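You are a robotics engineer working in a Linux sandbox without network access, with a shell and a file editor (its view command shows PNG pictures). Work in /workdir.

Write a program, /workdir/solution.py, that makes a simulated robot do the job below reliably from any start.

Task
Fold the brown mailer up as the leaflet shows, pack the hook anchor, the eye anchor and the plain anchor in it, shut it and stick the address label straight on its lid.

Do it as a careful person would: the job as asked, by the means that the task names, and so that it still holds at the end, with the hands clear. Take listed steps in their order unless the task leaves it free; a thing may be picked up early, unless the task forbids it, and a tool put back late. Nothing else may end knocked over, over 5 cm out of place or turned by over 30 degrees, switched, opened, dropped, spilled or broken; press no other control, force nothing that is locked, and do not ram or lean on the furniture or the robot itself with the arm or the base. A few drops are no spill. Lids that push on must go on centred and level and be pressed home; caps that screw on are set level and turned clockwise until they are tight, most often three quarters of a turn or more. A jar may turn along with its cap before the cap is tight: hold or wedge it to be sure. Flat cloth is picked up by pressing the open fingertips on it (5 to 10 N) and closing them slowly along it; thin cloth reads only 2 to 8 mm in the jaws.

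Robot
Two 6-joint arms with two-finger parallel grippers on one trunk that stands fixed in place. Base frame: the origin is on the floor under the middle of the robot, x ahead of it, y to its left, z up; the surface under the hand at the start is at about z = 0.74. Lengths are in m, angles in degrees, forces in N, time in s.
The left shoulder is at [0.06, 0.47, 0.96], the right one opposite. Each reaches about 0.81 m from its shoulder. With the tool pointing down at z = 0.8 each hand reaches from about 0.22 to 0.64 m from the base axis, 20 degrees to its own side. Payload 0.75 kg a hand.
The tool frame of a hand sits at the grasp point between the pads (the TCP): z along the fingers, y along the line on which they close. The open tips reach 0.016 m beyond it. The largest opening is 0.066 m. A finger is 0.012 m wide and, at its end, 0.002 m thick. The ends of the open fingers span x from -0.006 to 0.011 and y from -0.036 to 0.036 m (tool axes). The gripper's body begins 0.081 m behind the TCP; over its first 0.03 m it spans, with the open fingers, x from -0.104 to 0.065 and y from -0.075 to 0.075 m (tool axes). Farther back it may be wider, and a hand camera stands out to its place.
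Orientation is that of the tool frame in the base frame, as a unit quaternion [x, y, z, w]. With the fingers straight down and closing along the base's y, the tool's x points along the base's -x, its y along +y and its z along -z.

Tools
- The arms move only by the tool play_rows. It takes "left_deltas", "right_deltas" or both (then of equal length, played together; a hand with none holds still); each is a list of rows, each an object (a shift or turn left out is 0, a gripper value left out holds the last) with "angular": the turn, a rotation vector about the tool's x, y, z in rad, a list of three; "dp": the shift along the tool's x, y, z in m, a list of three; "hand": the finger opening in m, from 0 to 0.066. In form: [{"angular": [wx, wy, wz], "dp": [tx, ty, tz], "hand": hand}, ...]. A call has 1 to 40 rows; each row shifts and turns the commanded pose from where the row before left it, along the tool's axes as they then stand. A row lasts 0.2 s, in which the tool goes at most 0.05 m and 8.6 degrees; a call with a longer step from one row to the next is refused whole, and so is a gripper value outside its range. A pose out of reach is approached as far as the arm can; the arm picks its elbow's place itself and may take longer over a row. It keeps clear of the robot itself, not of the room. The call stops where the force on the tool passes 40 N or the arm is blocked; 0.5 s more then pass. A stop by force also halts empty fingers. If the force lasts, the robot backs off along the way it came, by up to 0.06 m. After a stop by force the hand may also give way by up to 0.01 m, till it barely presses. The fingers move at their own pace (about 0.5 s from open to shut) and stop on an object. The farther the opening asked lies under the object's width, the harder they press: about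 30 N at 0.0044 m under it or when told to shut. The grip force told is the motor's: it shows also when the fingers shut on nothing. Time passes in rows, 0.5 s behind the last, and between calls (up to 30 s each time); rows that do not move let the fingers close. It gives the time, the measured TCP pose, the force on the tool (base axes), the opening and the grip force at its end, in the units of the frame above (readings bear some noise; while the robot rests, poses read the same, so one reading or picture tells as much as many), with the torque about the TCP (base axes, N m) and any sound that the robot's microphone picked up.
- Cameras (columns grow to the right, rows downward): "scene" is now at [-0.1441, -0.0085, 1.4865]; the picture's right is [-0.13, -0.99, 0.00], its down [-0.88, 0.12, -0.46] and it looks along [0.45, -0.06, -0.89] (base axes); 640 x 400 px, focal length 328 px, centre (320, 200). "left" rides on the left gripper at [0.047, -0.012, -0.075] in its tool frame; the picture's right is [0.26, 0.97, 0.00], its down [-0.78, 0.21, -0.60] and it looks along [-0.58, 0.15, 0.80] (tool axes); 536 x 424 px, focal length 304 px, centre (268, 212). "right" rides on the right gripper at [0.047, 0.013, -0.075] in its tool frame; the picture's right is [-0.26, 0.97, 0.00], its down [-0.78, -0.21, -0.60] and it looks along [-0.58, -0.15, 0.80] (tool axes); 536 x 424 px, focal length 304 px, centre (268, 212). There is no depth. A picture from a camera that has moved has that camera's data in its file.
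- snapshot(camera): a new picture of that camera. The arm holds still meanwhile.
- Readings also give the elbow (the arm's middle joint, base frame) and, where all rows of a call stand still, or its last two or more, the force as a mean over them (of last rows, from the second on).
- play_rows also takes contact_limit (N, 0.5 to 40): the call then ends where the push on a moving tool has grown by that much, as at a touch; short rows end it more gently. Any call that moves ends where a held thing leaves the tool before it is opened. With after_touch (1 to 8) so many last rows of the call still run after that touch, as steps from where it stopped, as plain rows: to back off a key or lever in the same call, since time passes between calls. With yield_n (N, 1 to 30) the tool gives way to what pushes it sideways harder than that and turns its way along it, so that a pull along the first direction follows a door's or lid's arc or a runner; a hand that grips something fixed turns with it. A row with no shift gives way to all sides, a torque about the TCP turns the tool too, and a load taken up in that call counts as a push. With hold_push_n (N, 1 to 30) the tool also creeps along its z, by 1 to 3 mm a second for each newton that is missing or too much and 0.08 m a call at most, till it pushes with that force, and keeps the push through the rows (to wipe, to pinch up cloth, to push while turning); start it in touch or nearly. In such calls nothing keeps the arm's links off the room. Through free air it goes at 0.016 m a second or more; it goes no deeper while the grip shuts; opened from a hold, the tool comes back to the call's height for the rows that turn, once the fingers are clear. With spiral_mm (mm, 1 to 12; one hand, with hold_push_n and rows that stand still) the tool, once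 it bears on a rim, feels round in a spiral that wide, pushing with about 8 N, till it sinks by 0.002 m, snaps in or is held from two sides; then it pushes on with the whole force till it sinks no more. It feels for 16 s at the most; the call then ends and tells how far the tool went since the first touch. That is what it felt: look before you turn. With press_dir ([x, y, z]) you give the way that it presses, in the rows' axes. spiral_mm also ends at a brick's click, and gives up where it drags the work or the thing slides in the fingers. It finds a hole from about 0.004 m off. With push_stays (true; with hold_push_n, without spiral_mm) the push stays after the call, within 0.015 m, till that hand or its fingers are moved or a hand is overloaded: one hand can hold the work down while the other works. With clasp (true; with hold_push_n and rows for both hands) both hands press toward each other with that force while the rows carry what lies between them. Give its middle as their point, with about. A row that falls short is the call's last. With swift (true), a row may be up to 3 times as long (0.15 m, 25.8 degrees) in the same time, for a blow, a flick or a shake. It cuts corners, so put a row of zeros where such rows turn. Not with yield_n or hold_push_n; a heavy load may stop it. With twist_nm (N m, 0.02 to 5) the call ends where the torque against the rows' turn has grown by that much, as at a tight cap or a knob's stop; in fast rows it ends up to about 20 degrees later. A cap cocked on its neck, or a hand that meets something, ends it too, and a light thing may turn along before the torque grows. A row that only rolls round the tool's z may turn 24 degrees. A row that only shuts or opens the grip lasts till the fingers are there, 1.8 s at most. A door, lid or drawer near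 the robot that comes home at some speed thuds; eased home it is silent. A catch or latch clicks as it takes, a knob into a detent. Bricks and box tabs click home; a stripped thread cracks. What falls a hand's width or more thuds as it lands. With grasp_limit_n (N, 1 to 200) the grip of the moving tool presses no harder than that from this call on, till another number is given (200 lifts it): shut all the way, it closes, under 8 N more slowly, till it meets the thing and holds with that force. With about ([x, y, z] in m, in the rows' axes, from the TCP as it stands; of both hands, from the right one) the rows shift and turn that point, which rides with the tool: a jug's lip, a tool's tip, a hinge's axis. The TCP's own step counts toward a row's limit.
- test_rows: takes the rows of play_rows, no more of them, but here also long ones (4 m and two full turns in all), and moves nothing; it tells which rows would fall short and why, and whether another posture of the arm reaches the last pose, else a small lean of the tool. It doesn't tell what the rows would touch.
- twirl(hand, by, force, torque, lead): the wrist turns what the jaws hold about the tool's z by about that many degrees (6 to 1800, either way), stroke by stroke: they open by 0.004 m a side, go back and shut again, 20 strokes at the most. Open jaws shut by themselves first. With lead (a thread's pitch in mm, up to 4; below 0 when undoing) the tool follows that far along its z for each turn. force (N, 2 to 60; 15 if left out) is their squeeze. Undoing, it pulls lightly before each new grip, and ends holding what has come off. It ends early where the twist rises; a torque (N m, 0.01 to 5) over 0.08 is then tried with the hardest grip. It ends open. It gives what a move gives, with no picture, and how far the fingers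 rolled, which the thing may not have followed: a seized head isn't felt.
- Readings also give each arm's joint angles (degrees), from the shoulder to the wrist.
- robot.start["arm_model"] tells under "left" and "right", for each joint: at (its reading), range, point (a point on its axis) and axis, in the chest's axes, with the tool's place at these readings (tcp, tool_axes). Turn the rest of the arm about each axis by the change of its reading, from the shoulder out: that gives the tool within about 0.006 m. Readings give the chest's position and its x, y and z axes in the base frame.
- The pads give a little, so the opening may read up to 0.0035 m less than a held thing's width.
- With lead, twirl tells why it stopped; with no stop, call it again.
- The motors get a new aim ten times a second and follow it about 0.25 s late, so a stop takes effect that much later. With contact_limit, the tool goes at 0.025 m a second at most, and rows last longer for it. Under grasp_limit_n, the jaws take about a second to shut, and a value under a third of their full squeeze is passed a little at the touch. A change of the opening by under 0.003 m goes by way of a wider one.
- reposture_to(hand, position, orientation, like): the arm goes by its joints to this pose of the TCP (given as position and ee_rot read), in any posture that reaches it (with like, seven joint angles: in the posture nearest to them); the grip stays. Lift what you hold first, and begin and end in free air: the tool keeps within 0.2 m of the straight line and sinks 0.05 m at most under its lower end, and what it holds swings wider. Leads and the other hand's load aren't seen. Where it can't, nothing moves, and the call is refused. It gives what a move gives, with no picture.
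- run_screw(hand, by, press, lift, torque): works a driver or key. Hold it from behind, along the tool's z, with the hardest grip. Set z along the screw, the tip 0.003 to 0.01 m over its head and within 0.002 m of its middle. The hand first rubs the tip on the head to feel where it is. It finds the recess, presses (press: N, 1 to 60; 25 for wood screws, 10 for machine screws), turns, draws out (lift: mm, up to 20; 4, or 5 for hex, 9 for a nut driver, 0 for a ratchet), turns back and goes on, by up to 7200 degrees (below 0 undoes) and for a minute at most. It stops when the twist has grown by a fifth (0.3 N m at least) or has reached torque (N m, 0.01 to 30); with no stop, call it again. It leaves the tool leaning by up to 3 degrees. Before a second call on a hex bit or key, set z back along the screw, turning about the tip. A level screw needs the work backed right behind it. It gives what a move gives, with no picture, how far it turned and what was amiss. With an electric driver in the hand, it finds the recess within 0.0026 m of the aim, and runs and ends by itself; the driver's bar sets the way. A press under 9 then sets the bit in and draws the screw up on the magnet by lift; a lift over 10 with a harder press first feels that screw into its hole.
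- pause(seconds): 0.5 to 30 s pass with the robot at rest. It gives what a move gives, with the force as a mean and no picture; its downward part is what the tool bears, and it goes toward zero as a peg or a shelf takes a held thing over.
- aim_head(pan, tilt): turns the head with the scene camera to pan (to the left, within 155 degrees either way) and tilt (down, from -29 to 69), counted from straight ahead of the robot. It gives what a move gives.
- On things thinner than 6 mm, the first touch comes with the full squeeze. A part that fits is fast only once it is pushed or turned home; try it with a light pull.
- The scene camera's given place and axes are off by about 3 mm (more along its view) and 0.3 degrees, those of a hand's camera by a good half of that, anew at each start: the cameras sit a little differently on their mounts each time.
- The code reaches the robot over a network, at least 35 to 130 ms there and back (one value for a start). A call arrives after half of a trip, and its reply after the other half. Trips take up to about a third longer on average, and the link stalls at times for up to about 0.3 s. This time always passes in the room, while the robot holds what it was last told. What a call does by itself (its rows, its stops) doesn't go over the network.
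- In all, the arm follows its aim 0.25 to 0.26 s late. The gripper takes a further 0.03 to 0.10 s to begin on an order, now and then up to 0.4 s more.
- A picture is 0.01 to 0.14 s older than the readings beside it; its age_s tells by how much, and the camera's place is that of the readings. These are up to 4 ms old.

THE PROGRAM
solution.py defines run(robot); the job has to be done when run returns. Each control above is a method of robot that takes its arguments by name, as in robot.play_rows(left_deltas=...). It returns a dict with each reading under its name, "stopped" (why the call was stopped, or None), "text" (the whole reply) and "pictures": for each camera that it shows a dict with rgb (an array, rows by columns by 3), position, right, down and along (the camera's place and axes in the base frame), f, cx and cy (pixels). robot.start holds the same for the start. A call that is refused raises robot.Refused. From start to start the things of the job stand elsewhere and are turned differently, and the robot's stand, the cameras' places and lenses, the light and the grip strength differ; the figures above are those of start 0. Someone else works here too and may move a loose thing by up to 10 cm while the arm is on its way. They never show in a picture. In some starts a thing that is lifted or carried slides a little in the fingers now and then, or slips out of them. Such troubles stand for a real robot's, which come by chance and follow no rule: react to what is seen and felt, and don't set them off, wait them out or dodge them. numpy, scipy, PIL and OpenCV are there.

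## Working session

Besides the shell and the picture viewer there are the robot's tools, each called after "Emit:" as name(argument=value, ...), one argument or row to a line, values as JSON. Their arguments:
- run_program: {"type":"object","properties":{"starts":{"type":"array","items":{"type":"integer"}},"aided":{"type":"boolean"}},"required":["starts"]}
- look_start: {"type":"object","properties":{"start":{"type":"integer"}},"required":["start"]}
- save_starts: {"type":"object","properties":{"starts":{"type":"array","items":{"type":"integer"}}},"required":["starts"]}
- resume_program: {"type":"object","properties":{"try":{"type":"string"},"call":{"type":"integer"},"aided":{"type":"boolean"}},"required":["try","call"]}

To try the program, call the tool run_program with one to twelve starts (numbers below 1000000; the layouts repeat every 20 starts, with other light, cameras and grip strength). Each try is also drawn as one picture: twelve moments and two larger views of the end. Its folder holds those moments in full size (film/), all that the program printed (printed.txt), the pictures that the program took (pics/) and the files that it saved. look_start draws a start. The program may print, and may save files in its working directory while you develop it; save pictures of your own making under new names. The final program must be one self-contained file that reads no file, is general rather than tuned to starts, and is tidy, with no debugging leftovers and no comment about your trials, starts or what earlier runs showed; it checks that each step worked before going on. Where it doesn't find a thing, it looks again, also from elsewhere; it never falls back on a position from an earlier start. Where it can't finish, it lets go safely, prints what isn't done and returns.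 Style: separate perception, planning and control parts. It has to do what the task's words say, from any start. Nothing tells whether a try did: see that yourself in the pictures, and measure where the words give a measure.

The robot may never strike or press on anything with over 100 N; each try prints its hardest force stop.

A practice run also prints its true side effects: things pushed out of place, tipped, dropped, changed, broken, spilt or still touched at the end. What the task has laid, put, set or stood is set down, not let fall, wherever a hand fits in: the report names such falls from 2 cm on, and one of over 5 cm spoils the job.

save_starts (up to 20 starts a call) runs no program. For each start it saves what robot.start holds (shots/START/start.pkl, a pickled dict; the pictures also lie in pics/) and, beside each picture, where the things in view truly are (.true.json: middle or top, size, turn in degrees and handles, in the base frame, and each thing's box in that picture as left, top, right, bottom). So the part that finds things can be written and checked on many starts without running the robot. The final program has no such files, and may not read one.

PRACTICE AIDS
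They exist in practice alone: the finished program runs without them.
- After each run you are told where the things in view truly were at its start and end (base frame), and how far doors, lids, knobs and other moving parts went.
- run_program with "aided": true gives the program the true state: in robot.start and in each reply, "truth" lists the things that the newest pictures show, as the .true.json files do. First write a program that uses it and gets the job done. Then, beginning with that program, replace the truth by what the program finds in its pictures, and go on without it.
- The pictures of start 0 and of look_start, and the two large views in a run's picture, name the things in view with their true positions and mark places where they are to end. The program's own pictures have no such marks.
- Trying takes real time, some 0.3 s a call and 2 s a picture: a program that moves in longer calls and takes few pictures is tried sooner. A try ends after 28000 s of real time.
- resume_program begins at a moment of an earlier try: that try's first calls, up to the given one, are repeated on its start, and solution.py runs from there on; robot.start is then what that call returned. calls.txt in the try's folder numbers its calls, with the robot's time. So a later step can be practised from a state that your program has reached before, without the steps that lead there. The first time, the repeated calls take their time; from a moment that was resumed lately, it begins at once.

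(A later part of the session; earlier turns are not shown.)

```bash
cd /workdir; cat src/e_job.py
```

```text
# ======================================================================================
# The job
# ======================================================================================

class Job:
    """The steps of the job. Each goes by what it finds, so that it can be begun anew."""

    TRIES = 4

    def __init__(self, robot):
        self.arms = Arms(robot)
        self.eyes = Eyes(self.arms)
        self.hands = Hands(self.arms, self.eyes)
        self.belief = self.eyes.belief
        self.nipped = set()         # the creases at which the fingers have bent an edge up
        self.rolled = []            # the sides that are locked
        self.picked = set()         # the anchors that have been lifted
        self.packed = []            # where anchors lie in the mailer, in its frame
        self.is_shut = False
        self.is_laid = False        # whether the label has touched the lid

    def steps(self):
        return [('gauge the arms', self.gauge),
                *[(f'raise the {WALLS[end]} wall', partial(self.raise_wall, end)) for end in WALLS],
                *[(f'{what} on the {HAND[side]}', partial(step, side)) for side in (RIGHT, LEFT)
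                  for what, step in (('fold the ears in', self.fold_ears), ('roll the side', self.roll_side))],
                ('seat the sides', self.seat_sides),
                *[(f'pack the {anchor.name} anchor', partial(self.pack, anchor)) for anchor in ANCHORS],
                ('bend the wings', self.bend_wings), ('bend the flap', self.bend_flap),
                ('square the wings', self.square_wings), ('shut the lid', self.shut_lid),
                ('stick the label on', self.stick_label), ('smooth the label', self.smooth_label),
                ('have the lid shut', self.keep_shut), ('have the label straight', self.check_label)]

    def attempt(self, name, step):
        """Does a step, beginning anew where it goes wrong; tells whether it is done."""
        for _ in range(self.TRIES):
            try:
                self.hands.park()
                self.eyes.survey()
                step()
                return True
            except (Failed, self.arms.robot.Refused) as trouble:
                print(f'Trying to {name}: {trouble}.')
                self.nipped.clear()
                self.hands.let_go()
        return False

    def angle(self, name):
        return self.hands.angle(name)

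    def expect(self, *creases):
        for crease in creases:
            self.belief.expect(*crease)

    def unsettle(self, *names):
        """These creases are about to be worked on; where they end is open till then."""
        self.expect(*[(name, self.belief.angles[name], UNKNOWN) for name in names])

    def gauge(self):
        for plans in zip(*map(plan_views, HAND)):
            x, y, _ = np.clip(self.belief.place.p, (300, -40, 0), (380, 10, 0))
            self.arms.frame = on_table(x, y)
            self.hands.hover(*plans)
            self.hands.look(*plans)

    def bring(self, wish, plans):
        """Slides the mailer to where there is room and reach for the plans."""
        for stroke in range(8):
            here, angles, obstacles = self.belief.place, self.belief.angles, self.eyes.obstacles()
            site = choose_site(here, wish, angles, plans, obstacles, 4 + 2 * stroke)
            if site is None:
                return
            route = choose_route(here, site, angles, obstacles)
            if self.is_shut:
                presses = {side: Pose(vec(0, side * 95, LID_TOP), astride(side, 25)) for side in HAND}
            elif self.angle('front') < 8:
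                presses, route = choose_presses(route, obstacles)
            else:
                presses = {side: Pose(vec(-12, side * 135, CARD), astride(side, 0)) for side in HAND}
            require(len(route) > 1, 'the mailer is out of reach')
            self.slide(route[1:], presses)
        raise Failed('the mailer does not come to its place')

    def slide(self, route, presses):
        def plans():
            place = self.belief.place
            path = [planar(*(place.inv @ pose).p[:2], pose.yaw - place.yaw) for pose in route]
            if self.rolled and not self.is_shut:
                return [plan_carry(self.rolled[0], path)]
            return [plan_drag(side, press, path) for side, press in presses.items()]

        self.hands.hover(*plans())
        self.hands.look(*plans())
        moves = plans()
        for part in ('near', 'work', 'leave'):
            self.hands.play(part, *moves)
        self.belief.put(route[-1], 8, 4)
        self.hands.park()
        self.eyes.survey()

    def nip(self, plan, crease):
        """Bends a flat edge up far enough for a finger to get under it."""
        for _ in range(4):
            if self.angle(crease) > (4.5 if crease in self.nipped else 9):
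                return
            self.hands.approach(plan)
            self.unsettle(crease)
            self.hands.play('work', plan, grasp_limit_n=6)
            held = self.hands.holds(plan.side, 52.5)
            self.hands.play('leave', plan, grasp_limit_n=200)
            if held:
                self.nipped.add(crease)
            self.expect((crease, 12 if held else 1, 6))
            self.hands.look(plan)
        raise Failed('the edge does not come up')

    def raise_wall(self, end):
        hands, wall, ear = self.hands, WALLS[end], ('ear', end, RIGHT)
        start = self.angle(wall)
        if start > 75:
            return
        holds = {FRONT: [plan_hold(LEFT, 25, 30, 35, V)],
                 BACK: [plan_hold(LEFT, 5, 20, 20, V), plan_hold(LEFT, -20, 204, 10, V)]}[end]
        if start < 30:
            grasp, swing = plan_ear_scoop(end), plan_wall(end)
            later = [plan_ear_nip(BACK), plan_ear_scoop(BACK), plan_wall(BACK)] if end == FRONT else []
            self.bring(on_table(340, 15, 5), [*holds, plan_ear_nip(end), grasp, swing, *later])
            if start < 8:
                self.nip(plan_ear_nip(end), ear)
            grasp = plan_ear_scoop(end, self.angle(ear))
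        else:
            grasp, swing, holds = plan_ear_pinch(end, start, self.angle(ear)), plan_wall(end, start), holds[-1:]
            self.bring(on_table(340, 15, 5), [*holds, grasp, swing])
        hands.hover(grasp._replace(hover=grasp.hover[:1]))
        hands.hold(holds[0])
        hands.approach(grasp)
        self.unsettle(wall, ear)
        hands.play('work', grasp)
        require(hands.holds(RIGHT, 0.9), 'the ear is not in the fingers')
        hands.play('near', swing, learn=False)
        for hold, next_hold in zip(holds, holds[1:]):
            hands.release(hold)
            hands.hold(next_hold, looking=False)
        hands.play('work', swing)
        self.arms.wait(WALL_WAIT[end])
        hands.play('leave', swing)
        self.expect((wall, 85, 8), (ear, 0, 8), (('ear', end, LEFT), {FRONT: -13, BACK: -1}[end], 4))
        hands.release(holds[-1])
        hands.look(swing)
        require(self.angle(wall) > 75, 'the wall does not stand')

    def fold_ears(self, side):
        hands, hold, nip = self.hands, plan_side_hold(side), plan_side_nip(side)
        sweeps = {end: plan_ear(end, side) for end in (BACK, FRONT) if self.angle(('ear', end, side)) < 72}
        if not sweeps:
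            return
        wish = {RIGHT: on_table(345, 40, 5), LEFT: on_table(355, -90, -5)}[side]
        later = [plan_erect(side), plan_side_scoop(side), plan_side_roll(side)] if not self.rolled else []
        self.bring(wish, [hold, nip, *sweeps.values(), *later])
        self.nip(nip, ('inner', side))
        hands.hold(hold)
        hands.hover(plan_ear_view(side))
        self.eyes.look(side)
        for end, sweep_in in sweeps.items():
            ear = ('ear', end, side)
            hands.hover(sweep_in)
            hands.play('near', sweep_in)
            self.unsettle(ear)
            hands.play('work', sweep_in)
            self.arms.wait(12)
            hands.play('leave', sweep_in)
            self.expect((ear, 88, 10))
            hands.look(sweep_in)
            require(self.angle(ear) > 72, 'an ear sprang back')
        hands.release(hold)

    def roll_side(self, side):
        hands, hold = self.hands, plan_side_hold(side)
        outer, top, inner = creases = [(name, side) for name in ('outer', 'top', 'inner')]
        nip, scoop = plan_side_nip(side), plan_side_scoop(side)
        erect = [] if self.rolled else [plan_erect(side)]

        def rolling():
            return plan_side_roll(side, *[self.belief.angles[crease] for crease in creases])

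        if self.angle(outer) < 84:
            wish = {RIGHT: on_table(345, 40, 5), LEFT: on_table(350, -95, -5)}[side]
            flat = self.angle(outer) < 22
            plans = [nip, scoop, plan_side_roll(side)] if flat else [rolling()]
            self.bring(wish, [hold, *erect, *plans, plan_side_lock(side, 8)])
            if flat:
                self.nip(nip, inner)
            hands.hold(hold)
            for plan in erect:
                hands.hover(plan)
                hands.play('work', plan)
                self.expect(*[(wall, 86, 3) for wall in WALLS.values()])
            if flat:
                hands.approach(scoop)
                self.unsettle(outer)
                hands.play('work', scoop)
                hands.play('leave', scoop)
                self.expect((outer, 39, 10), (inner, 15, 6))
            hands.hover(plan_side_roll(side))
            self.eyes.look(side)
            require(self.belief.angles[outer] > 22, 'the side did not come up')
            roll = rolling()
            hands.play('near', roll)
            self.expect((outer, 51, 10), (top, 32, 4), (inner, 68, 12))
            self.lock_side(side, roll)
            hands.release(hold)
            self.eyes.look(side)
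            require(self.angle(outer) > 84, 'the side did not lock')
        self.expect((outer, 90, 0), (top, 82, 0), (inner, 98, 0), *[(('ear', end, side), 90, 0) for end in WALLS])
        self.rolled.append(side)

    def lock_side(self, side, roll):
        """Rolls a side in, and works its two tabs home by their clicks."""
        arms, hands = self.arms, self.hands
        arms.clicks = 0
        hands.play('work', roll)
        for force in (8, 14, 20) if hands.holds(side, 6, 13) else ():
            lock = plan_side_lock(side, force)
            hands.play('work', lock)
            if arms.clicks >= 2:
                break
            arms.move(side, Way(gap=13, force=0 * Z), *lock.hover)
        if arms.clicks:
            self.expect((('outer', side), 90, 5), (('top', side), 80, 4), (('inner', side), 100, 4))
        hands.play('leave', plan_side_lock(side, 0) if arms.clicks else roll)

    def lid_tilt(self):
        return self.angle('back') + self.angle('lid') - 90

    def come_to_packing_place(self):
        plans = [*plan_show(), plan_lay(WORLD), plan_tack(), plan_smooth(LABEL_SPOT)]
        if not self.is_shut:
            plans += [*[plan(side, -6) for side in HAND for plan in (plan_wing_bend, plan_wing_squeeze)],
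                      *map(plan_seat, HAND), plan_put(ANCHORS[0], -U, LEFT), plan_flap(-6),
                      plan_steady(), plan_lower(-6, 60), plan_tuck(), plan_press()]
        self.bring(on_table(390, -25), plans)

    def seat_sides(self):
        self.come_to_packing_place()
        plans = [plan_seat(side) for side in HAND]
        self.hands.work(*plans)
        require(all(self.arms.at(side).p[2] < LID_TOP + 8 for side in HAND), 'a side stands too high')
        self.hands.play('leave', *plans)
        for side in HAND:
            self.expect((('outer', side), 90, 0), (('top', side), 86, 0), (('inner', side), 94, 0))

    def pack(self, anchor):
        hands = self.hands
        self.come_to_packing_place()
        if anchor.name in self.picked and self.lies_inside(anchor):
            return
        hands.park()
        pick, put = self.pick(anchor)
        source, self.arms.frame = self.arms.frame, self.belief.place
        try:
            hands.play('hover', put, carrying=True)
            hands.look(put)
            for part in ('near', 'work'):
                hands.play(part, put, carrying=True)
            require(hands.holds(RIGHT, *ANCHOR_WIDTH), 'the anchor has slipped')
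        except Failed:
            if hands.holds(RIGHT, *ANCHOR_WIDTH):
                self.put_back(pick, put, source)
            raise
        hands.play('leave', put)
        require(self.lies_inside(anchor), 'the anchor is not in the mailer')

    def pick(self, anchor):
        """Lifts an anchor; gives the plans for picking it and for laying it in."""
        arms, eyes, hands = self.arms, self.eyes, self.hands

        def packing(pose):
            arms.frame = on_table(*pose.p[:2], pose.yaw)
            plans = choose_packing(anchor, arms.frame, pose.p[2] - TABLE, self.belief.place, self.belief.angles)
            require(plans, 'the anchor is out of reach')
            return plans

        pose = eyes.anchor(anchor)
        hands.hover(packing(pose)[0])
        score, pose = find_anchor(eyes.view(RIGHT), anchor, pose, 45)
        require(score > 0.45, 'the anchor is not where it was')
        pick, put = packing(pose)
        hands.hover(pick)
        hands.play('near', pick)
        height = pose.p[2] - TABLE
        for along in (0, 6, -6, 0):
            pick = plan_pick(pick.hover[0].R, height, along)
            hands.play('work', pick)
            if hands.holds(RIGHT, *ANCHOR_WIDTH):
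                self.picked.add(anchor.name)
                hands.play('leave', pick, carrying=True)
                return pick, put
            if hands.holds(RIGHT, -1, ANCHOR_WIDTH[0]):
                height = min(height, 12.5)
        raise Failed('the anchor is not in the fingers')

    def put_back(self, pick, put, source):
        here = self.arms.at(RIGHT)
        self.arms.move(RIGHT, Way(backed(here, max(95 - here.p[2], 0)), speed=10), *put.leave[-2:])
        self.arms.frame = source
        for part in ('hover', 'near', 'work', 'leave'):
            self.hands.play(part, plan_put_back(pick))

    def lies_inside(self, anchor):
        """Looks whether an anchor lies in the mailer, and notes where."""
        peek = plan_peek()
        self.hands.hover(peek)
        self.hands.look(peek)
        place = self.belief.place
        others = [Block(place @ other.pose, *other[1:]) for other in self.packed]
        score, pose = find_anchor(self.eyes.view(RIGHT), anchor, place @ planar(0, 0, 0, 11), 70, others)
        self.hands.play('leave', peek)
        inside = score > 0.45 and (np.abs(place.inv(pose.p)[:2]) < (WALL_U, WING_V)).all()
        if inside:
            middle = pose @ planar(anchor.length / 2 - GRIP, 0)
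            self.packed.append(Block(place.inv @ middle, vec(anchor.length / 2, 6), 30))
        return inside

    def bend_wings(self):
        self.come_to_packing_place()
        self.work_wings(plan_wing_bend, 40, 58)

    def square_wings(self):
        self.work_wings(plan_wing_squeeze, 88, 99)

    def work_wings(self, planner, least, expected):
        """Works on those wings, both at once, that are not yet bent as far as `least`."""
        hands, wings = self.hands, [('wing', side) for side in HAND]
        sides = [side for side in HAND if self.angle(('wing', side)) < least]
        if not sides:
            return
        plans = [planner(side, self.lid_tilt()) for side in sides]
        hands.hover(*plans)
        hands.look(*plans)
        plans = [planner(side, self.lid_tilt()) for side in sides]
        hands.play('near', *plans)
        self.unsettle(*[('wing', side) for side in sides])
        hands.play('work', *plans)
        hands.play('leave', *plans)
        self.expect(*[(('wing', side), expected, 10) for side in sides], ('lid', self.angle('lid'), 3))
        hands.look(*plans)
        require(min(map(self.angle, wings)) > least, 'a wing sprang back')

    def bend_flap(self):
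        if self.angle('flap') > 40:
            return
        self.hands.hover(plan_flap(self.lid_tilt()))
        self.eyes.look(RIGHT)
        plan = plan_flap(self.lid_tilt())
        self.hands.play('near', plan)
        self.unsettle('flap')
        self.hands.play('work', plan)
        self.hands.play('leave', plan)
        self.expect(('flap', 60, 10), ('lid', self.angle('lid'), 3))
        self.hands.look(plan)
        require(self.angle('flap') > 40, 'the flap sprang back')

    def shut_lid(self):
        hands, hold, press = self.hands, plan_steady(), plan_press()
        if self.lid_tilt() < 84:
            hands.hold(hold)
            if self.lid_tilt() < 68:
                self.tuck_flap()
            else:
                hands.approach(press)
            hands.play('work', press)
            self.arms.wait(10)
            hands.play('leave', press)
            hands.release(hold)
            require(self.lid_is_down(), 'the lid sprang back')
        self.expect(*[(name, 90, 0) for name in ('front', 'back', 'lid', 'flap', ('wing', LEFT), ('wing', RIGHT))])
        self.is_shut = True

    def tuck_flap(self):
        def lowering():
            return plan_lower(self.lid_tilt(), self.angle('flap'))

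        self.hands.hover(lowering())
        self.eyes.look(RIGHT)
        lower = lowering()
        self.hands.play('near', lower)
        self.unsettle('lid')
        self.hands.play('work', lower, learn=True)
        for part in ('hover', 'work'):
            self.hands.play(part, plan_tuck())

    def lid_is_down(self):
        """Looks whether the lid is shut, ajar or half open."""
        self.hands.hover(plan_press())
        self.expect(('back', 90, 2))
        self.eyes.look(RIGHT, [('lid', 90, 5), ('flap', 90, 0)], [('lid', 76, 5), ('flap', 92, 3)],
                       [('lid', 53, 8), ('flap', 55, 8)])
        return self.lid_tilt() > 84

    def keep_shut(self):
        self.is_shut = self.lid_is_down()
        self.shut_lid()

    def peel_label(self):
        arms, eyes, hands, peel = self.arms, self.eyes, self.hands, plan_peel()
        arms.frame = eyes.feeder
        hands.hover(peel)
        place = find_label(eyes.view(LEFT), eyes.feeder, 30, 18)
        require(place, 'the label is not where it was')
        arms.frame = eyes.feeder = place
        hands.play('near', peel)
        hands.play('work', peel)
        hands.keeping.add(LEFT)
        hands.play('leave', peel)

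    def label_in_hand(self):
        """How the label lies off in the left hand's fingers, seen by the right hand's camera."""
        arms, (show, watch) = self.arms, plan_show()
        arms.frame = self.belief.place
        self.hands.hover(watch)
        self.hands.look(watch)
        self.hands.play('hover', show)
        plane = Pose(arms.arm[LEFT].pose.p, arms.frame.R @ turn(V, LABEL_DIP)) @ planar(LABEL_AHEAD, 0)
        place = find_label(self.eyes.view(RIGHT), plane, 20, 24)
        if not place:
            self.hands.keeping.clear()
        require(place, 'the label is not in the fingers')
        return plane.inv @ place

    def label_on_lid(self):
        """The label's pose on the lid, in the mailer's frame; None if it is not there."""
        watch = plan_show()[1]
        self.hands.hover(watch)
        self.hands.look(watch)
        lid = self.belief.place @ planar(0, 0, 0, LID_TOP + 1)
        place = find_label(self.eyes.view(RIGHT), lid, 60, 24)
        return place and lid.inv @ place

    def stick_label(self):
        hands, tack = self.hands, plan_tack()
        if LEFT not in hands.keeping:
            if self.is_laid and self.label_on_lid():
                return
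            self.come_to_packing_place()
            self.keep_shut()
            self.peel_label()
        lay = plan_lay(self.label_in_hand())
        for part in ('hover', 'near'):
            hands.play(part, lay)
        hands.keeping.clear()
        self.is_laid = True
        hands.play('work', lay)
        hands.hover(tack)
        hands.play('near', tack)
        hands.play('work', tack)
        hands.play('leave', lay)
        hands.play('leave', tack)
        require(self.label_on_lid(), 'the label is not on the lid')

    def smooth_label(self):
        site = self.label_on_lid()
        require(site, 'the label is not on the lid')
        for part in ('hover', 'near', 'work', 'leave'):
            self.hands.play(part, plan_smooth(site))

    def check_label(self):
        site = self.label_on_lid()
        require(site, 'the label is not on the lid')
        require(abs(site.yaw) < 5, f'the label lies askew by {abs(site.yaw):.0f} degrees')

    def withdraw(self):
        """Leaves both hands empty and clear of the work."""
        try:
            if self.hands.keeping:
                self.arms.frame = self.eyes.feeder
                for part in ('hover', 'near', 'work', 'leave'):
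                    self.hands.play(part, plan_unpeel())
                self.hands.keeping.clear()
            self.hands.park()
        except (Failed, self.arms.robot.Refused) as trouble:
            print(f'Trying to withdraw: {trouble}.')


def run(robot):
    job = Job(robot)
    steps_left = job.steps()
    while steps_left and job.attempt(*steps_left[0]):
        steps_left.pop(0)
    if steps_left:
        print('Not done:', '; '.join(name for name, _ in steps_left))
    job.withdraw()
```

```bash
cd /workdir; cat src/c_control.py src/d_hands.py src/b_watch.py; sed -n 312,325p src/c_plan.py
```

```text
# ======================================================================================
# Control
# ======================================================================================

JOINT_LAG = vec(0.40, 0.60, 0.58, 0.25, 0.2, 0.4)       # degrees lost to friction
JOINT_LEAD = vec(0, -0.8, -0.45, 0, 0, 0)               # degrees that make up for the usual sag


class Arm:
    """What is known of one arm; makes the rows that bring it to true poses."""

    def __init__(self, side, reading):
        self.side, self.name = side, HAND[side]
        self.offsets = np.zeros(6)      # true joint angles less the read ones
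        self.bias = JOINT_LEAD          # commanded joint angles less the read ones, at rest
        self.update(reading)
        self.gap = min(self.width, OPEN)
        self.resync()
        self.unsure = False             # whether its command is only guessed

    def update(self, reading):
        name = self.name
        self.read = Pose(1000 * vec(*reading[name + '_position']),
                         Rotation.from_quat(reading[name + '_ee_rot']).as_matrix())
        self.width = 1000 * reading[name + '_width']
        self.felt = vec(*reading[name + '_ft_force'])
        q = np.delete(reading[name + '_joint angles'], 2)
        J = jacobian(self.side, q) * np.pi / 180
        self.q = q + np.linalg.pinv(J) @ (self.read(TIP) - forward(self.side, q).p)

    def aim(self, q):
        """The command under which the joints come to rest at these readings."""
        return forward(self.side, q + self.bias) @ Pose(-TIP, np.eye(3))

    def resync(self):
        """After a stop, the arm has sagged from the pose that it took as its command."""
        self.command = self.aim(self.q)
        self.goal, self.q_goal = self.pose, self.q
        self.slack, self.force, self.unsure = np.zeros(6), np.zeros(3), True

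    def is_off(self, shift, spin):
        """Whether the hand rests more than so many mm or degrees from its goal."""
        error = self.goal.inv @ self.pose
        return np.linalg.norm(error.p) > shift or np.degrees(np.linalg.norm(rotvec(error.R))) > spin

    def calibrate(self, offsets):
        self.offsets = offsets
        self.goal = forward(self.side, self.q_goal + offsets)

    @property
    def pose(self):
        return forward(self.side, self.q + self.offsets)

    def row_to(self, goal, gap, force):
        q = inverse(self.side, goal, self.q_goal)
        if not allowed(q):
            raise Failed(f'a pose is out of the {self.name} arm\'s reach')
        q = q - self.offsets
        self.slack = np.clip(self.slack + (q - self.q_goal) / 0.08, -1, 1)
        if force.any() and np.allclose(q, self.q_goal):
            self.slack *= 0.3
        command = self.aim(q + JOINT_LAG * self.slack + give(self.side, q, force))
        step = self.command.inv @ command
        shift, spin = at_most(step.p, 49), at_most(rotvec(step.R), np.radians(8.5))
        self.command = self.command @ Pose(shift, from_rotvec(spin))
        self.goal, self.q_goal, self.gap, self.force = goal, q, gap, force
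        return {'dp': (shift / 1000).tolist(), 'angular': spin.tolist(), 'hand': float(np.clip(gap / 1000, 0, 0.066))}

    def learn(self):
        """Leads the joints by what they still lack, and takes up their friction that way."""
        if not self.force.any():
            lack = self.q_goal - self.q
            self.bias = np.clip(self.bias + 0.7 * np.clip(lack, -2, 2), -4, 4)
            self.slack = np.where(np.abs(lack) > 0.2 * JOINT_LAG, np.sign(lack), self.slack)


class Arms:
    """Moves the hands along way points given in a frame of choice."""

    SPEED, TURN_RATE, FORCE_RATE, MOST_ROWS = 35.0, 6.5, 6.0, 40
    LEAST_GAP_CHANGE = 3.2

    def __init__(self, robot):
        self.robot = robot
        self.arm = {side: Arm(side, robot.start) for side in HAND}
        self.frame = WORLD
        self.clicks = 0

    def at(self, side):
        """Where the fingertips are, by the readings."""
        return self.frame.inv @ self.arm[side].pose

    def goal(self, side):
        return self.frame.inv @ self.arm[side].goal

    def take(self, reply):
        for arm in self.arm.values():
            arm.update(reply)
        self.clicks += reply['text'].count('click')
        return reply

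    def wait(self, seconds):
        self.take(self.robot.pause(seconds=seconds))

    def spelled_out(self, side, ways, count):
        """`count` way points with nothing left out, in the base frame."""
        arm, frame = self.arm[side], self.frame
        path = [Way(*arm.goal, arm.gap, None, arm.force)]
        for way in (list(ways) + [Way()] * count)[:count]:
            last = path[-1]
            path.append(Way(last.p if way.p is None else frame(way.p),
                            last.R if way.R is None else frame.R @ way.R,
                            last.gap if way.gap is None else way.gap, way.speed or self.SPEED,
                            last.force if way.force is None else frame.R @ way.force))
        return path[1:]

    def rows(self, legs):
        """The rows that bring each hand to its next way point, all in the same time."""
        starts, count = {}, 1
        for side, way in legs.items():
            arm = self.arm[side]
            spin = rotvec(arm.goal.R.T @ way.R)
            starts[side] = arm.goal, spin, arm.gap, arm.force
            count = max(count, np.linalg.norm(way.p - arm.goal.p) / way.speed,
                        np.degrees(np.linalg.norm(spin)) / self.TURN_RATE,
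                        np.linalg.norm(way.force - arm.force) / self.FORCE_RATE)
        rows = []
        for share in steps(0, 1, 1 / (count - 1e-6)):
            rows.append({})
            for side, (pose, spin, gap, force) in starts.items():
                way = legs[side]
                goal = Pose(pose.p + share * (way.p - pose.p), pose.R @ from_rotvec(share * spin))
                jumps = max(abs(way.gap - gap) // self.LEAST_GAP_CHANGE, 1)
                rows[-1][side] = self.arm[side].row_to(
                    goal, gap + round(share * jumps) / jumps * (way.gap - gap),
                    force + share * (way.force - force))
        return rows

    def send(self, legs, **options):
        """Plays the legs. Gives None, or why they were stopped and in which leg.

        A row that falls short ends a call; the rows after it follow in the next."""
        before = {side: copy(arm) for side, arm in self.arm.items()}
        try:
            rows = [(index, row) for index, leg in enumerate(legs) for row in self.rows(leg)]
        except Failed:
            self.arm = before
            raise
        while rows:
            batch = rows[:self.MOST_ROWS]
            deltas = {HAND[side] + '_deltas': [row[side] for _, row in batch] for side in legs[0]}
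            reply = self.take(self.robot.play_rows(**deltas, **options))
            if reply['stopped']:
                number = re.search(r'row (\d+)', reply['stopped'])
                index, row = batch[min(int(number[1]) if number else 1, len(batch)) - 1]
                for side, arm in self.arm.items():
                    arm.resync()
                    arm.gap = 1000 * row[side]['hand'] if side in row else arm.gap
                return reply['stopped'], index
            short = re.search(r'as far as the arm can: row (\d+)', reply['text'])
            for side in legs[0]:
                self.arm[side].unsure |= bool(short)
            rows = rows[int(short[1]) if short else len(batch):]
        return None

    def home_in(self, ways):
        """Brings hands in free air to their way points, where they have fallen short of them."""
        def astray():
            return {side: way._replace(speed=12) for side, way in ways.items() if self.arm[side].is_off(12, 4)}

        for _ in range(2):
            legs = astray()
            for side in legs:
                self.arm[side].resync()
            if legs and self.send([legs]):
                return False
        for side in ways:
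            self.arm[side].learn()
        return not astray()

    def play(self, paths, learn=False, carrying=False, **options):
        """Plays way points for one or both hands together. Tells whether all were played.

        Card that slides out from between the fingers stops a call; that is played on."""
        count = max(map(len, paths.values()))
        pressing = [side for side, arm in self.arm.items() if arm.force.any()]
        full = {side: self.spelled_out(side, paths.get(side, ()), count)
                for side in {*paths, *pressing}}
        sides, first = list(paths), 0
        for _ in range(8):
            stop = self.send([{side: full[side][i] for side in sides} for i in range(first, count)],
                             **options)
            if stop is None:
                return not learn or self.home_in({side: full[side][-1] for side in paths})
            if carrying or 'left the tool' not in stop[0]:
                break
            sides, first = list(full), first + stop[1]
        return False

    def move(self, side, *ways, **options):
        return self.play({side: ways}, **options)

    def reposture(self, side, q):
        """Goes by the joints to these true joint angles."""
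        arm = self.arm[side]
        tcp = forward(side, q - arm.offsets) @ Pose(-TIP, np.eye(3))
        self.take(self.robot.reposture_to(
            hand=arm.name, position=(tcp.p / 1000).tolist(),
            orientation=Rotation.from_matrix(tcp.R).as_quat().tolist(),
            like=np.insert(q - arm.offsets, 2, 0).tolist()))
        arm.bias = JOINT_LEAD
        arm.resync()
        arm.command, arm.unsure = tcp, False

    def turn_over(self, side, q):
        """Goes to these joint angles at once, or in two swings if one would be too wide."""
        try:
            self.reposture(side, q)
        except self.robot.Refused:
            halfway = (self.arm[side].q + q) / 2
            halfway[4] = np.copysign(max(abs(halfway[4]), 15), halfway[4])
            self.reposture(side, halfway)
            self.reposture(side, q)

    def can_go(self, side, *poses, wrist=None):
        """Whether a hand can go straight through poses, ending with this bend of the wrist."""
        arm = self.arm[side]
        q = follow(side, arm.q_goal + arm.offsets, [arm.goal] + [self.frame @ pose for pose in poses])
        return q is not None and wrist in (None, np.sign(q[4]))


class Hands:
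    """Plays plans, with a look at the mailer before the fingers come close."""

    def __init__(self, arms, eyes):
        self.arms, self.eyes = arms, eyes
        self.keeping = set()        # hands that grip something which they must not drop
        self.holding = set()        # hands that hold the card down

    def play(self, part, *plans, **options):
        """Plays one part of the plans together."""
        options.setdefault('learn', part in ('hover', 'near'))
        if part == 'work':
            self.eyes.belief.doubt(3, 1.2)
        require(self.arms.play({plan.side: getattr(plan, part) for plan in plans}, **options),
                'a hand was stopped on its way')

    def swing_points(self, side):
        """Places in free air beside the mailer, where a wrist may turn over."""
        x, y, _ = self.eyes.belief.place.p
        return [self.arms.frame.inv(vec(x + dx, y + side * dy, TABLE + height))
                for height in (180, 230) for dy in (240, 300, 190) for dx in (-10, -60, -110, 40)]

    def prepare(self, plan):
        """Brings an arm into a posture from which it can go straight to a plan's start."""
        arms, side, first = self.arms, plan.side, poses_of(plan)[0]
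        if arms.can_go(side, first, wrist=plan.wrist):
            return
        points = self.swing_points(side)
        nearer = [(1 - share) * points[0] + share * first.p + 50 * Z for share in (0.5, 0.75, 1)]
        entries = [arms.frame @ Pose(p, first.R) for p in points + nearer]
        entry = next((pose for pose in entries if reachable(
            side, plan.wrist, [pose, arms.frame @ first], JOINT_MARGIN - 3)), None)
        require(entry, f'the {HAND[side]} arm cannot reach its work')
        now = arms.goal(side)
        if np.linalg.norm(now.p - points[0]) > 30 and side * (now.p - points[0]) @ V < 30:
            out = next((p for p in points if arms.can_go(side, Pose(p, now.R))), None)
            require(out is not None and arms.move(side, Way(out)), f'the {HAND[side]} arm is stuck')
        arms.turn_over(side, postures(side, entry)[plan.wrist])

    def hover(self, *plans, **options):
        for plan in plans:
            self.prepare(plan)
        self.play('hover', *plans, **options)

    def look(self, *plans):
        for plan in plans:
            self.eyes.look(plan.side)

    def approach(self, *plans):
        self.hover(*plans)
        self.look(*plans)
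        self.play('near', *plans)

    def work(self, *plans):
        self.approach(*plans)
        self.play('work', *plans)

    def angle(self, name):
        """A crease's angle; where it is not known, it is looked at from elsewhere."""
        belief, side = self.eyes.belief, RIGHT if isinstance(name, str) else name[-1]
        for plan in plan_inspections(side):
            if belief.doubts[name] >= SURE and within_reach(plan, belief.place):
                self.arms.frame = belief.place
                self.hover(plan)
                self.look(plan)
        require(belief.doubts[name] < SURE, 'a panel of the mailer is not to be seen')
        return belief.angles[name]

    def holds(self, side, least, most=OPEN):
        return least < self.arms.arm[side].width < most

    def let_go(self):
        """Backs both hands out of the work; one that holds the card down goes last."""
        arms = self.arms
        arms.frame = WORLD
        for side in sorted(set(HAND) - self.keeping, key=lambda side: side in self.holding):
            pose = arms.arm[side].pose
            if pose.p[2] < TABLE + 240:
                gap = 0 if side in self.holding else min(arms.arm[side].width + 24, OPEN)
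                arms.move(side, Way(gap=gap, force=0 * Z), Way(), grasp_limit_n=200)
                for back, up in ((40, 5), (40, 70)):
                    if arms.can_go(side, Pose(backed(pose, back) + up * Z, pose.R)):
                        arms.move(side, Way(backed(pose, back) + up * Z, speed=15))
        self.holding.clear()

    def hold(self, plan, looking=True):
        """Holds the card down until `release`."""
        self.hover(plan)
        if looking:
            self.look(plan)
        self.holding.add(plan.side)
        self.play('near', plan)
        self.play('work', plan)

    def release(self, plan):
        self.play('leave', plan)
        self.holding.remove(plan.side)

    def park(self):
        self.arms.frame = WORLD
        free = [side for side in HAND if side not in self.keeping]
        self.hover(*map(plan_park, free), learn=False)
        for side, arm in self.arms.arm.items():
            if arm.unsure and side in free:
                self.arms.reposture(side, arm.q_goal + arm.offsets)


# ======================================================================================
# Perception: taking the pictures
# ======================================================================================

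CAMERAS = {**HAND, SCENE: 'scene'}
GAZES = ((0, 58), (20, 52), (-20, 52), (0, 45))     # the head's pan and tilt


class Eyes:
    """Takes the pictures, and keeps up to date what is known of the things and the arms."""

    def __init__(self, arms):
        self.arms, self.belief = arms, Belief()
        self.tray = self.feeder = self.gaze = None
        self.has_mailer = False
        self.wood = {}      # the table's hue in each camera that has been used

    def picture(self, side):
        """A new view, and the reading from which its camera's true pose follows."""
        reply = self.arms.robot.snapshot(camera=CAMERAS[side])
        view = View(reply['pictures'][CAMERAS[side]], self.wood.get(side))
        is_first, self.wood[side] = side not in self.wood, view.wood
        if side == SCENE:
            view.cover_plate()
            return view, view.pose
        if is_first:
            self.belief.mount[side] = measure_mount(view, side)
        view.cover_fingers(self.belief.mount[side], self.arms.arm[side].width)
        return view, self.arms.arm[side].q

    def view(self, side):
        """A new view with its camera's true pose."""
        view, reading = self.picture(side)
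        view.pose = self.belief.camera(side, reading)
        return view

    def look(self, side, *guesses):
        """Finds the mailer about where it is believed to be, folded by the best of the guesses."""
        view, reading = self.picture(side)
        self.belief.weigh(view, side, reading, guesses)
        for doubt in (0, 10, 20):
            self.belief.doubt(doubt, doubt / 2.5)
            if self.belief.see(view, side, reading):
                break
        else:
            raise Failed('the mailer does not look as expected')
        for hand, arm in self.arms.arm.items():
            arm.calibrate(self.belief.offsets(hand))
        self.arms.frame = self.belief.place

    def gazes(self):
        """Turns the head to one gaze after the other."""
        for gaze in GAZES:
            if gaze != self.gaze:
                self.arms.take(self.arms.robot.aim_head(pan=gaze[0], tilt=gaze[1]))
                self.gaze = gaze
            yield gaze

    def survey(self):
        """Finds the mailer, the tray and the feeder anew with the scene camera."""
        mailer, tray, feeder = False, None, None
        for _ in self.gazes():
            view, reading = self.picture(SCENE)
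            if self.has_mailer:
                mailer = mailer or self.belief.search(view, self.belief.place, 130, 40)
            else:
                mailer = mailer or self.belief.search(view, on_table(370, -20), 180, 180)
            view.pose = self.belief.camera(SCENE, reading)
            tray, feeder = tray or find_tray(view), feeder or find_feeder(view)
            self.tray, self.feeder = tray or self.tray, feeder or self.feeder
            if mailer and self.tray and self.feeder:
                self.has_mailer, self.arms.frame = True, self.belief.place
                return
        raise Failed('the mailer, the tray or the label is not to be seen')

    def obstacles(self):
        return [self.tray, Block(self.tray.pose, self.tray.half - 25, 36),
                Block(self.feeder @ planar(31, 0), vec(71, 60), FEEDER_TOP + 2)]

    def anchor(self, anchor):
        """Finds an anchor with the scene camera: in the tray, or else on the table."""
        mailer = Block(self.belief.place, vec(62, 104), 60)
        for _ in self.gazes():
            view = self.view(SCENE)
            score, pose = find_anchor(view, anchor, self.tray.pose @ planar(0, 0, 0, TRAY_RIM), 100, [mailer])
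            if score > 0.28:
                return pose @ anchor.cradled
            score, pose = find_anchor(view, anchor, on_table(400, -200, 0, 9), 200, [mailer, self.tray])
            if score > 0.28:
                return pose
        raise Failed(f'the {anchor.name} anchor is not to be seen')


def lid_angles(tilt, wings=0, flap=0):
    """Crease angles with the lid tilted from upright toward shut."""
    back = np.interp(tilt, (-30, -6, 5), (60, 84, 90))
    return {'back': back, 'lid': tilt + 90 - back, 'flap': flap,
            ('wing', LEFT): wings, ('wing', RIGHT): wings}


def plan_wing_bend(side, tilt):
    """Pinches a wing of the lid and bends it in; the two hands take turns at going far."""
    def grip(angle):
        return folded(('wing', side), lid_angles(tilt, angle)) @ Pose(
            vec(LID_U + 72, side * (WING_V + 28), CARD / 2), tool(cos(25) * U + sin(25) * side * V, -side * Z))
```

```bash
cd /workdir; cat src/z_dev.py; cat pr.sh; grep -n -i -B12 -A14 "slipped" runs/070_start433/printed.txt | cut -c1-220 | head -80
```

```text
# ---------------------------------------------------------------- development harness
import pickle, glob, sys, time, traceback
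np.set_printoptions(precision=1,suppress=True,linewidth=200)
SH={'front wall':('F','front'),'back wall':('B','back'),'lid':('Lid','lid'),'tuck flap':('T','flap'),'left front ear':('lfe',('ear',-1,1)),'right front ear':('rfe',('ear',-1,-1)),'left back ear':('lbe',('ear',1,1)),'right back ear':('rbe',('ear',1,-1)),'left outer wall':('Lo',('outer',1)),'right outer wall':('Ro',('outer',-1)),'left wall top':('Lt',('top',1)),'right wall top':('Rt',('top',-1)),'left inner wall':('Li',('inner',1)),'right inner wall':('Ri',('inner',-1)),'left lid wing':('lw',('wing',1)),'right lid wing':('rw',('wing',-1))}
VERBOSE=()
class Spy:
    def __init__(s,robot,n=0):
        s.r=robot; s.start=robot.start; s.n=n; s.Refused=robot.Refused; s.T={}; s.seen=set(); s.note(robot.start); s.last=robot.start
    def note(s,r):
        if 'truth' in r:
            s.seen={t['name'] for t in r['truth']}
            for t in r['truth']: s.T[t['name']]=t
    def __getattr__(s,k):
        f=getattr(s.r,k)
        def g(**a):
            try: r=f(**a)
            except s.Refused as e: print('  !! refused',k,str(e)[:300]); raise
            s.n+=1; s.note(r); s.pic=r['pictures'][a['camera']] if k=='snapshot' else None; s.last=r if 'clock' in r else s.last
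            x=[l for l in r['text'].split('\n') if any(w in l for w in('short','sound','click','thud','heard'))]
            if k!='snapshot' and 'job' in LAST:
                o=f'{s.n} {k} t={s.last["clock"]:.0f}'
                for side in HAND:
                    arm=copy(LAST['job'].arms.arm[side]); arm.update(s.last); c=inverse(side,arm.command@Pose(TIP,np.eye(3)),arm.q); fr=LAST['job'].arms.frame
                    o+=f"\n   {arm.name[0]} {fr.inv(arm.pose.p)} e{fr.R.T@(arm.pose.p-arm.goal.p)} F{fr.R.T@arm.felt} w{arm.width:.1f} q{arm.q.round()} c-q{None if c is None else c-arm.q} b{arm.bias}"
                o+='\n   '+truths(s,NAMES)+''.join(f" | {k_[:5]} {np.round(1000*vec(*t['centre']))} {t.get('yaw')} {t.get('tilt') or ''}" for k_,t in s.T.items() if k_ in s.seen and k_ in('brown mailer','orange sample tray','label feeder','address label','hook anchor','eye anchor','plain anchor'))
                open('trace.txt','a').write(o+'\n')
            if VERBOSE and k!='snapshot':
                print('     >',s.n,k,[l[:200] for l in r['text'].split('\n') if not re.match(r'(left|right)_|chest|head|clock',l)])
                for side in VERBOSE:
                    arm=LAST['job'].arms.arm[side]; arm.update(r); c=postures(side,arm.command@Pose(TIP,np.eye(3)))[np.sign(arm.q[4])]
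                    print('       q',arm.q,'cmd-q',wrap(c-arm.q),'bias',arm.bias,'off',arm.offsets,'j3',r[arm.name+'_joint angles'][2])
            if r['stopped'] or x: print('  !!',s.n,(r['stopped'] or '')[:130],[l[:150] for l in x if l not in (r['stopped'] or '')])
            return r
        return g
    def box(s):
        t=s.T['brown mailer']; return on_table(1000*t['centre'][0],1000*t['centre'][1],t['yaw']+90)
CLASSES={c.__name__:c for c in (Arm,Arms,Eyes,Hands,Belief,Job,Pose,Block)}
def pack(x):
    if isinstance(x,(Pose,Block)): return {'@nt':type(x).__name__,'v':[pack(v) for v in x]}
    if isinstance(x,dict): return {k:pack(v) for k,v in x.items()}
    if isinstance(x,list): return [pack(v) for v in x]
    if isinstance(x,(Arm,Belief)): return {'@ob':type(x).__name__,'v':pack(x.__dict__)}
    return x
def unpack(x):
    if isinstance(x,dict) and '@nt' in x: return CLASSES[x['@nt']](*map(unpack,x['v']))
    if isinstance(x,dict) and '@ob' in x: o=object.__new__(CLASSES[x['@ob']]); o.__dict__=unpack(x['v']); return o
    if isinstance(x,dict): return {k:unpack(v) for k,v in x.items()}
    if isinstance(x,list): return [unpack(v) for v in x]
    return x
def plain(o): return pack({k:v for k,v in o.__dict__.items() if not isinstance(v,(Spy,Arms,Eyes,Hands,Belief))})
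def save(job,index):
    s=job.arms.robot
    pickle.dump(dict(arms=plain(job.arms),eyes=plain(job.eyes),job=plain(job),belief=pack(job.belief.__dict__),T=s.T,index=index),open(f'st{s.n}.pkl','wb'))
def load(robot,run_,n):
    d=pickle.load(open(glob.glob(f'/workdir/runs/{run_}*/st{n}.pkl')[0],'rb')); job=Job(Spy(robot,n)); job.arms.robot.T={**d['T'],**job.arms.robot.T}
    for k,o in (('arms',job.arms),('eyes',job.eyes),('job',job),('belief',job.belief)): o.__dict__.update(unpack(d[k]))
    return job,d['index']
def report(B,s,before=None):
    o=''
    if 'brown mailer' in s.seen:
        t=s.box(); e=t.inv@B.place; o+=f' err({e.p[0]:.1f},{e.p[1]:.1f},{e.p[2]:.1f},{e.yaw:.1f}) at({t.p[0]:.0f},{t.p[1]:.0f},{wrap(t.yaw):.0f})'
        if s.T['brown mailer']['tilt']: o+=f" TILT{s.T['brown mailer']['tilt']}"
    for k,(v,key) in SH.items():
        if 'brown mailer '+k in s.seen:
            t=s.T['brown mailer '+k]['now']; b=B.angles[key]
            if abs(t-b)>4 or (before is not None and before[key]>4.5) or (key=='back' and t>1 and before is not None and LAST.get('B')!=round(t) and not LAST.update(B=round(t))): o+=f" {v}{b:.0f}/{t:.0f}"+('?' if B.doubts[key]>5 else '')
        elif B.doubts[key]>=5 or (before is not None and before[key]>4.5): o+=f" {v}{B.angles[key]:.0f}"+('?' if B.doubts[key]>5 else '')
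    return o
def squeeze(p): return {**p,'rgb':cv2.imencode('.png',np.asarray(p['rgb']))[1]}
LAST={}
_track=track
def track(*a,**k):
    LAST['fit']=f=_track(*a,**k); return f
def logged(name):
    f=getattr(Belief,name)
    def g(self,view,*a):
        s=LAST['spy']; before=dict(self.doubts); state=pack(dict(self.__dict__)); t=time.process_time(); LAST['depth']=LAST.get('depth',0)+1
        state=pickle.loads(pickle.dumps(state))
        try: ok=f(self,view,*a)
        finally: LAST['depth']-=1
        if not LAST['depth']:
            fit=LAST['fit']; who='search' if name=='search' else CAMERAS[a[0]]
            pickle.dump(dict(pic=squeeze(s.pic),belief=state,args=pack(list(a)),T=s.T,seen=s.seen,kind=name,gap=LAST['job'].arms.arm[a[0]].width if name=='see' and a[0] else 0),open(f'v{s.n}.pkl','wb'))
            print(f"{s.n} {who} {'ok' if ok else 'NO'} {fit.score:.2f}/{fit.pieces}"+report(self,s,before)+(f' {time.process_time()-t:.0f}s' if name=='search' else ''))
        return ok
    setattr(Belief,name,g)
logged('see'); logged('search')
_play=Hands.play
def truths(s,keys):
    o=''
    for k,(v,key) in SH.items():
        if key in keys and 'brown mailer '+k in s.T: o+=f" {v}={s.T['brown mailer '+k]['now']:.0f}"+('' if 'brown mailer '+k in s.seen else '~')
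    return o
SPLIT={}
def play(self,part,*plans,**k):
    caller=sys._getframe(1); key=(caller.f_code.co_name,part,len(getattr(plans[0],part)))
    if key in SPLIT and not k.pop('piece',0):
        cuts=[0,*SPLIT[key],key[2]]
        for a,b in zip(cuts,cuts[1:]): play(self,part,*[p._replace(**{part:getattr(p,part)[a:b]}) for p in plans],**k)
        return
    try: _play(self,part,*plans,**k)
    finally:
        if part in LOGPARTS:
            A=self.arms; fr=sys._getframe(1); names=[]
            while fr and fr.f_code.co_name not in('attempt','counted'): names.append(f'{fr.f_code.co_name}:{fr.f_lineno}'); fr=fr.f_back
            o=f'{A.robot.n}   {part} {names[-1] if names else ""}'
            for p in plans:
                side=p.side; x=A.at(side).p; e=x-A.goal(side).p; F=A.frame.R.T@A.arm[side].felt
                o+=f" {HAND[side][0]}({x[0]:.0f},{x[1]:.0f},{x[2]:.0f}) e({e[0]:.1f},{e[1]:.1f},{e[2]:.1f}) F({F[0]:.0f},{F[1]:.0f},{F[2]:.0f}) w{A.arm[side].width:.1f}"
            if 'shut_lid' in o and part=='hover': o+=truths(A.robot,['lid','flap','front','back']); print(o)
            if part=='work':
                o+=truths(A.robot,[n for n,d in self.eyes.belief.doubts.items() if d==UNKNOWN]+['flap','front']*('shut_lid' in o))
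                if 'brown mailer' in A.robot.seen:
                    e=A.frame.inv@A.robot.box(); t=A.robot.T['brown mailer']['tilt']
                    if t or SPLIT: o+=f' box({e.p[0]:.0f},{e.p[1]:.0f},{e.yaw:.0f}) tilt{t}'
            if part=='work' or max(np.linalg.norm(A.at(p.side).p-A.goal(p.side).p) for p in plans)>(4 if part=='near' else 12): print(o)
Hands.play=play; LOGPARTS=('work','near','hover','leave')
_resync=Arm.resync
def resync(self):
    if sys._getframe(1).f_code.co_name=='home_in': e=self.goal.inv@self.pose; print(f'  ~~ {LAST["spy"].n} {self.name} off',e.p,np.degrees(rotvec(e.R)))
    _resync(self)
Arm.resync=resync
def spy_on(name,truth):
    f=globals()[name]
    def g(view,*a,**k):
        r=f(view,*a,**k); s=LAST['spy']; score,pose=r if name=='find_anchor' else (0,r)
        if name!='find_feeder' or a:
            pickle.dump(dict(pic=squeeze(s.pic),pose=pack(view.pose),args=pack([tuple(x)[:1] if isinstance(x,Anchor) else x for x in a]),T=s.T,kind=name),open(f'f{s.n}.pkl','wb'))
        t=truth(s,a); o=''
        if pose is not None and t is not None: e=t.inv@pose; o=f'err({e.p[0]:.1f},{e.p[1]:.1f},{e.p[2]:.1f},{e.yaw:.1f})'
        if name!='find_feeder' or a or pose is None or (t is not None and np.linalg.norm(e.p)>8): print(f'{s.n} {name} {score:.2f}',None if pose is None else pose.p.round(),o)
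        return r
    globals()[name]=g
def t_anchor(s,a):
    if a[0].name+' anchor' not in s.seen: return None
    t=s.T[a[0].name+' anchor']; d=vec(cos(t['yaw']),sin(t['yaw']),0); return Pose(1000*vec(*t['centre'])+(GRIP-a[0].length/2)*d,turn(Z,t['yaw']))
def t_label(s,a,old=False):
    if 'address label' not in s.seen and not old: return None
    t=s.T['address label']; return Pose(1000*vec(*t['centre']),turn(Z,t['yaw']+90))
spy_on('find_anchor',t_anchor); spy_on('find_feeder',t_label); spy_on('find_label',t_label)
_inside=Job.lies_inside
def lies_inside(self,anchor):
    r=_inside(self,anchor); s=self.arms.robot; t=s.T.get(anchor.name+' anchor')
    if t and 'brown mailer' in s.T:
        p=s.box().inv(1000*vec(*t['centre'])); true=(np.abs(p[:2])<(60,90)).all(); print('   inside',r,true,p.round(),round(wrap(t['yaw']-s.box().yaw)))
    return r
Job.lies_inside=lies_inside
_onlid=Job.label_on_lid
def label_on_lid(self):
    r=_onlid(self); s=self.arms.robot
    if 'address label' in s.T: e=s.box().inv@t_label(s,None,True); print('   on lid',r and (r.p.round(),round(r.yaw,1)),'true',e.p.round(),round(e.yaw,1),s.T['address label'])
    return r
Job.label_on_lid=label_on_lid
def peek(s,what):
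    if 'truth' not in s.start: return
    s.snapshot(camera='scene'); print(f'{s.n}   peek {what}'+truths(s,['front','back','lid',('ear',1,-1),('ear',-1,-1)]))
_lock=Job.lock_side
def lock_side(self,side,roll):
    _lock(self,side,roll); print('   clicks',self.arms.clicks)
Job.lock_side=lock_side
def run(robot):
    job,first=load(robot,*RESUME) if RESUME else (Job(Spy(robot)),0)
    LAST['job']=job; s=LAST['spy']=job.arms.robot; steps_=job.steps(); summary=[]
    for index in range(first,len(steps_)):
        name,step=steps_[index]
        if UNTIL and UNTIL in name: break
        save(job,index); print(f'## {s.n} {name} t={s.last["clock"]:.0f}'); count=[0]
        def counted(): count[0]+=1; step()
        try: ok=job.attempt(name,counted)
        except Exception: traceback.print_exc(file=sys.stdout); ok=False
        if count[0]!=1 or not ok: summary.append(f'{name} x{count[0]}'+('' if ok else ' FAILED'))
        if not ok: break
    else: index+=1
    save(job,index)
    job.withdraw()
    print('\n'*3+' '*2200); print('END',s.n,f'step {index}/{len(steps_)} t={s.last["clock"]:.0f}',summary)
MISS=False
_tuck=Job.tuck_flap
def tuck_flap(self):
    global TUCK
    keep=TUCK
    if MISS and not LAST.get('tucked') and int(self.arms.robot.start['left_position'][0]*1e4+.5)%2: TUCK=85; print('   forced miss')
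    LAST['tucked']=True
    try: _tuck(self)
    finally: TUCK=keep
Job.tuck_flap=tuck_flap
#!/bin/bash
# pr.sh run [grep pattern]
for d in /workdir/runs/$1*; do echo "=== $d"; grep -v '^ *$' $d/printed.txt | grep -E "${2:-.}" | cut -c1-${3:-200}; done
131-278   work pack:2305 r(-9,27,11) e(2.7,2.6,3.4) F(-8,-12,3) w12.6 box(-3,1,-2) tilt0
132-283 right ok 0.77/110 err(1.3,-0.9,1.8,-0.4) at(387,-27,0) Lt86/91
133-284 find_anchor 0.57 [383.   5. 753.] err(-292.2,-76.4,-2.2,1.1)
134-   inside True False [  72. -292.   15.] -90
135-## 285 pack the plain anchor t=813
136-289 search ok 0.84/75 err(1.8,-0.8,1.8,-0.5) at(387,-27,0) 1s
137-291 find_anchor 0.56 [ 460. -327.  756.] err(333.4,66.9,4.0,171.9)
138-293 find_anchor 0.74 [ 462. -280.  756.] err(287.1,70.9,4.0,-3.6)
139-296   work pack:2299 r(-1,2,11) e(-0.9,1.9,0.9) F(-0,2,6) w21.8 box(-251,-82,92) tilt0
140-297   work pack:2299 r(9,3,8) e(3.0,2.6,-1.6) F(-5,9,0) w11.4 box(-251,-82,92) tilt0
141-300 right ok 0.74/40 err(2.5,-1.3,1.7,0.3) at(387,-27,0) Lt86/91 Li94/88
142-302   work pack:2305 r(11,42,15) e(3.2,2.9,6.8) F(-7,-11,8) w10.7 box(-2,1,-0) tilt0
143:Trying to pack the plain anchor: the anchor has slipped.
144-307 search ok 0.84/75 err(2.1,-0.9,1.7,-0.4) at(387,-27,0) 1s
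145-309 right ok 0.78/112 err(1.6,-1.0,1.7,-0.4) at(387,-27,0) Lt86/91
146-310 find_anchor 0.89 [362.   1. 753.] err(-0.1,0.9,0.7,-1.2)
147-   inside True True [-24.  14.  12.] -84
148-## 311 bend the wings t=873
149-313 search ok 0.84/75 err(2.0,-1.0,1.7,-0.3) at(387,-27,0) 1s
150-315 left ok 0.75/111 err(2.0,-1.0,1.7,-0.7) at(387,-27,0) Lt86/91
151-316 right ok 0.74/93 err(2.3,-0.7,1.7,-0.6) at(387,-27,0) Lt86/91
152-317   near bend_wings:2367 l(66,117,126) e(-0.5,1.8,-5.3) F(-4,3,3) w40.3 r(66,-115,132) e(-0.4,-0.3,0.5) F(2,1,4) w39.7
153-319   work bend_wings:2367 l(38,104,126) e(-4.5,1.8,-6.7) F(6,-8,3) w2.0 r(42,-102,131) e(-1.0,0.2,-2.2) F(-3,-2,3) w2.1 lw=58 rw=60 box(-0,1,2) tilt0
154-321 left ok 0.74/109 err(1.9,-0.6,1.7,-0.8) at(390,-27,1) Lt86/91 lw64/57 rw54/57
155-322 right ok 0.70/108 err(1.1,-0.4,1.7,-1.0) at(390,-27,1) Lt86/91 lw62/57
156-## 322 bend the flap t=905
157-324 search ok 0.83/67 err(2.6,-0.9,1.7,-1.1) at(390,-27,1) 1s
```

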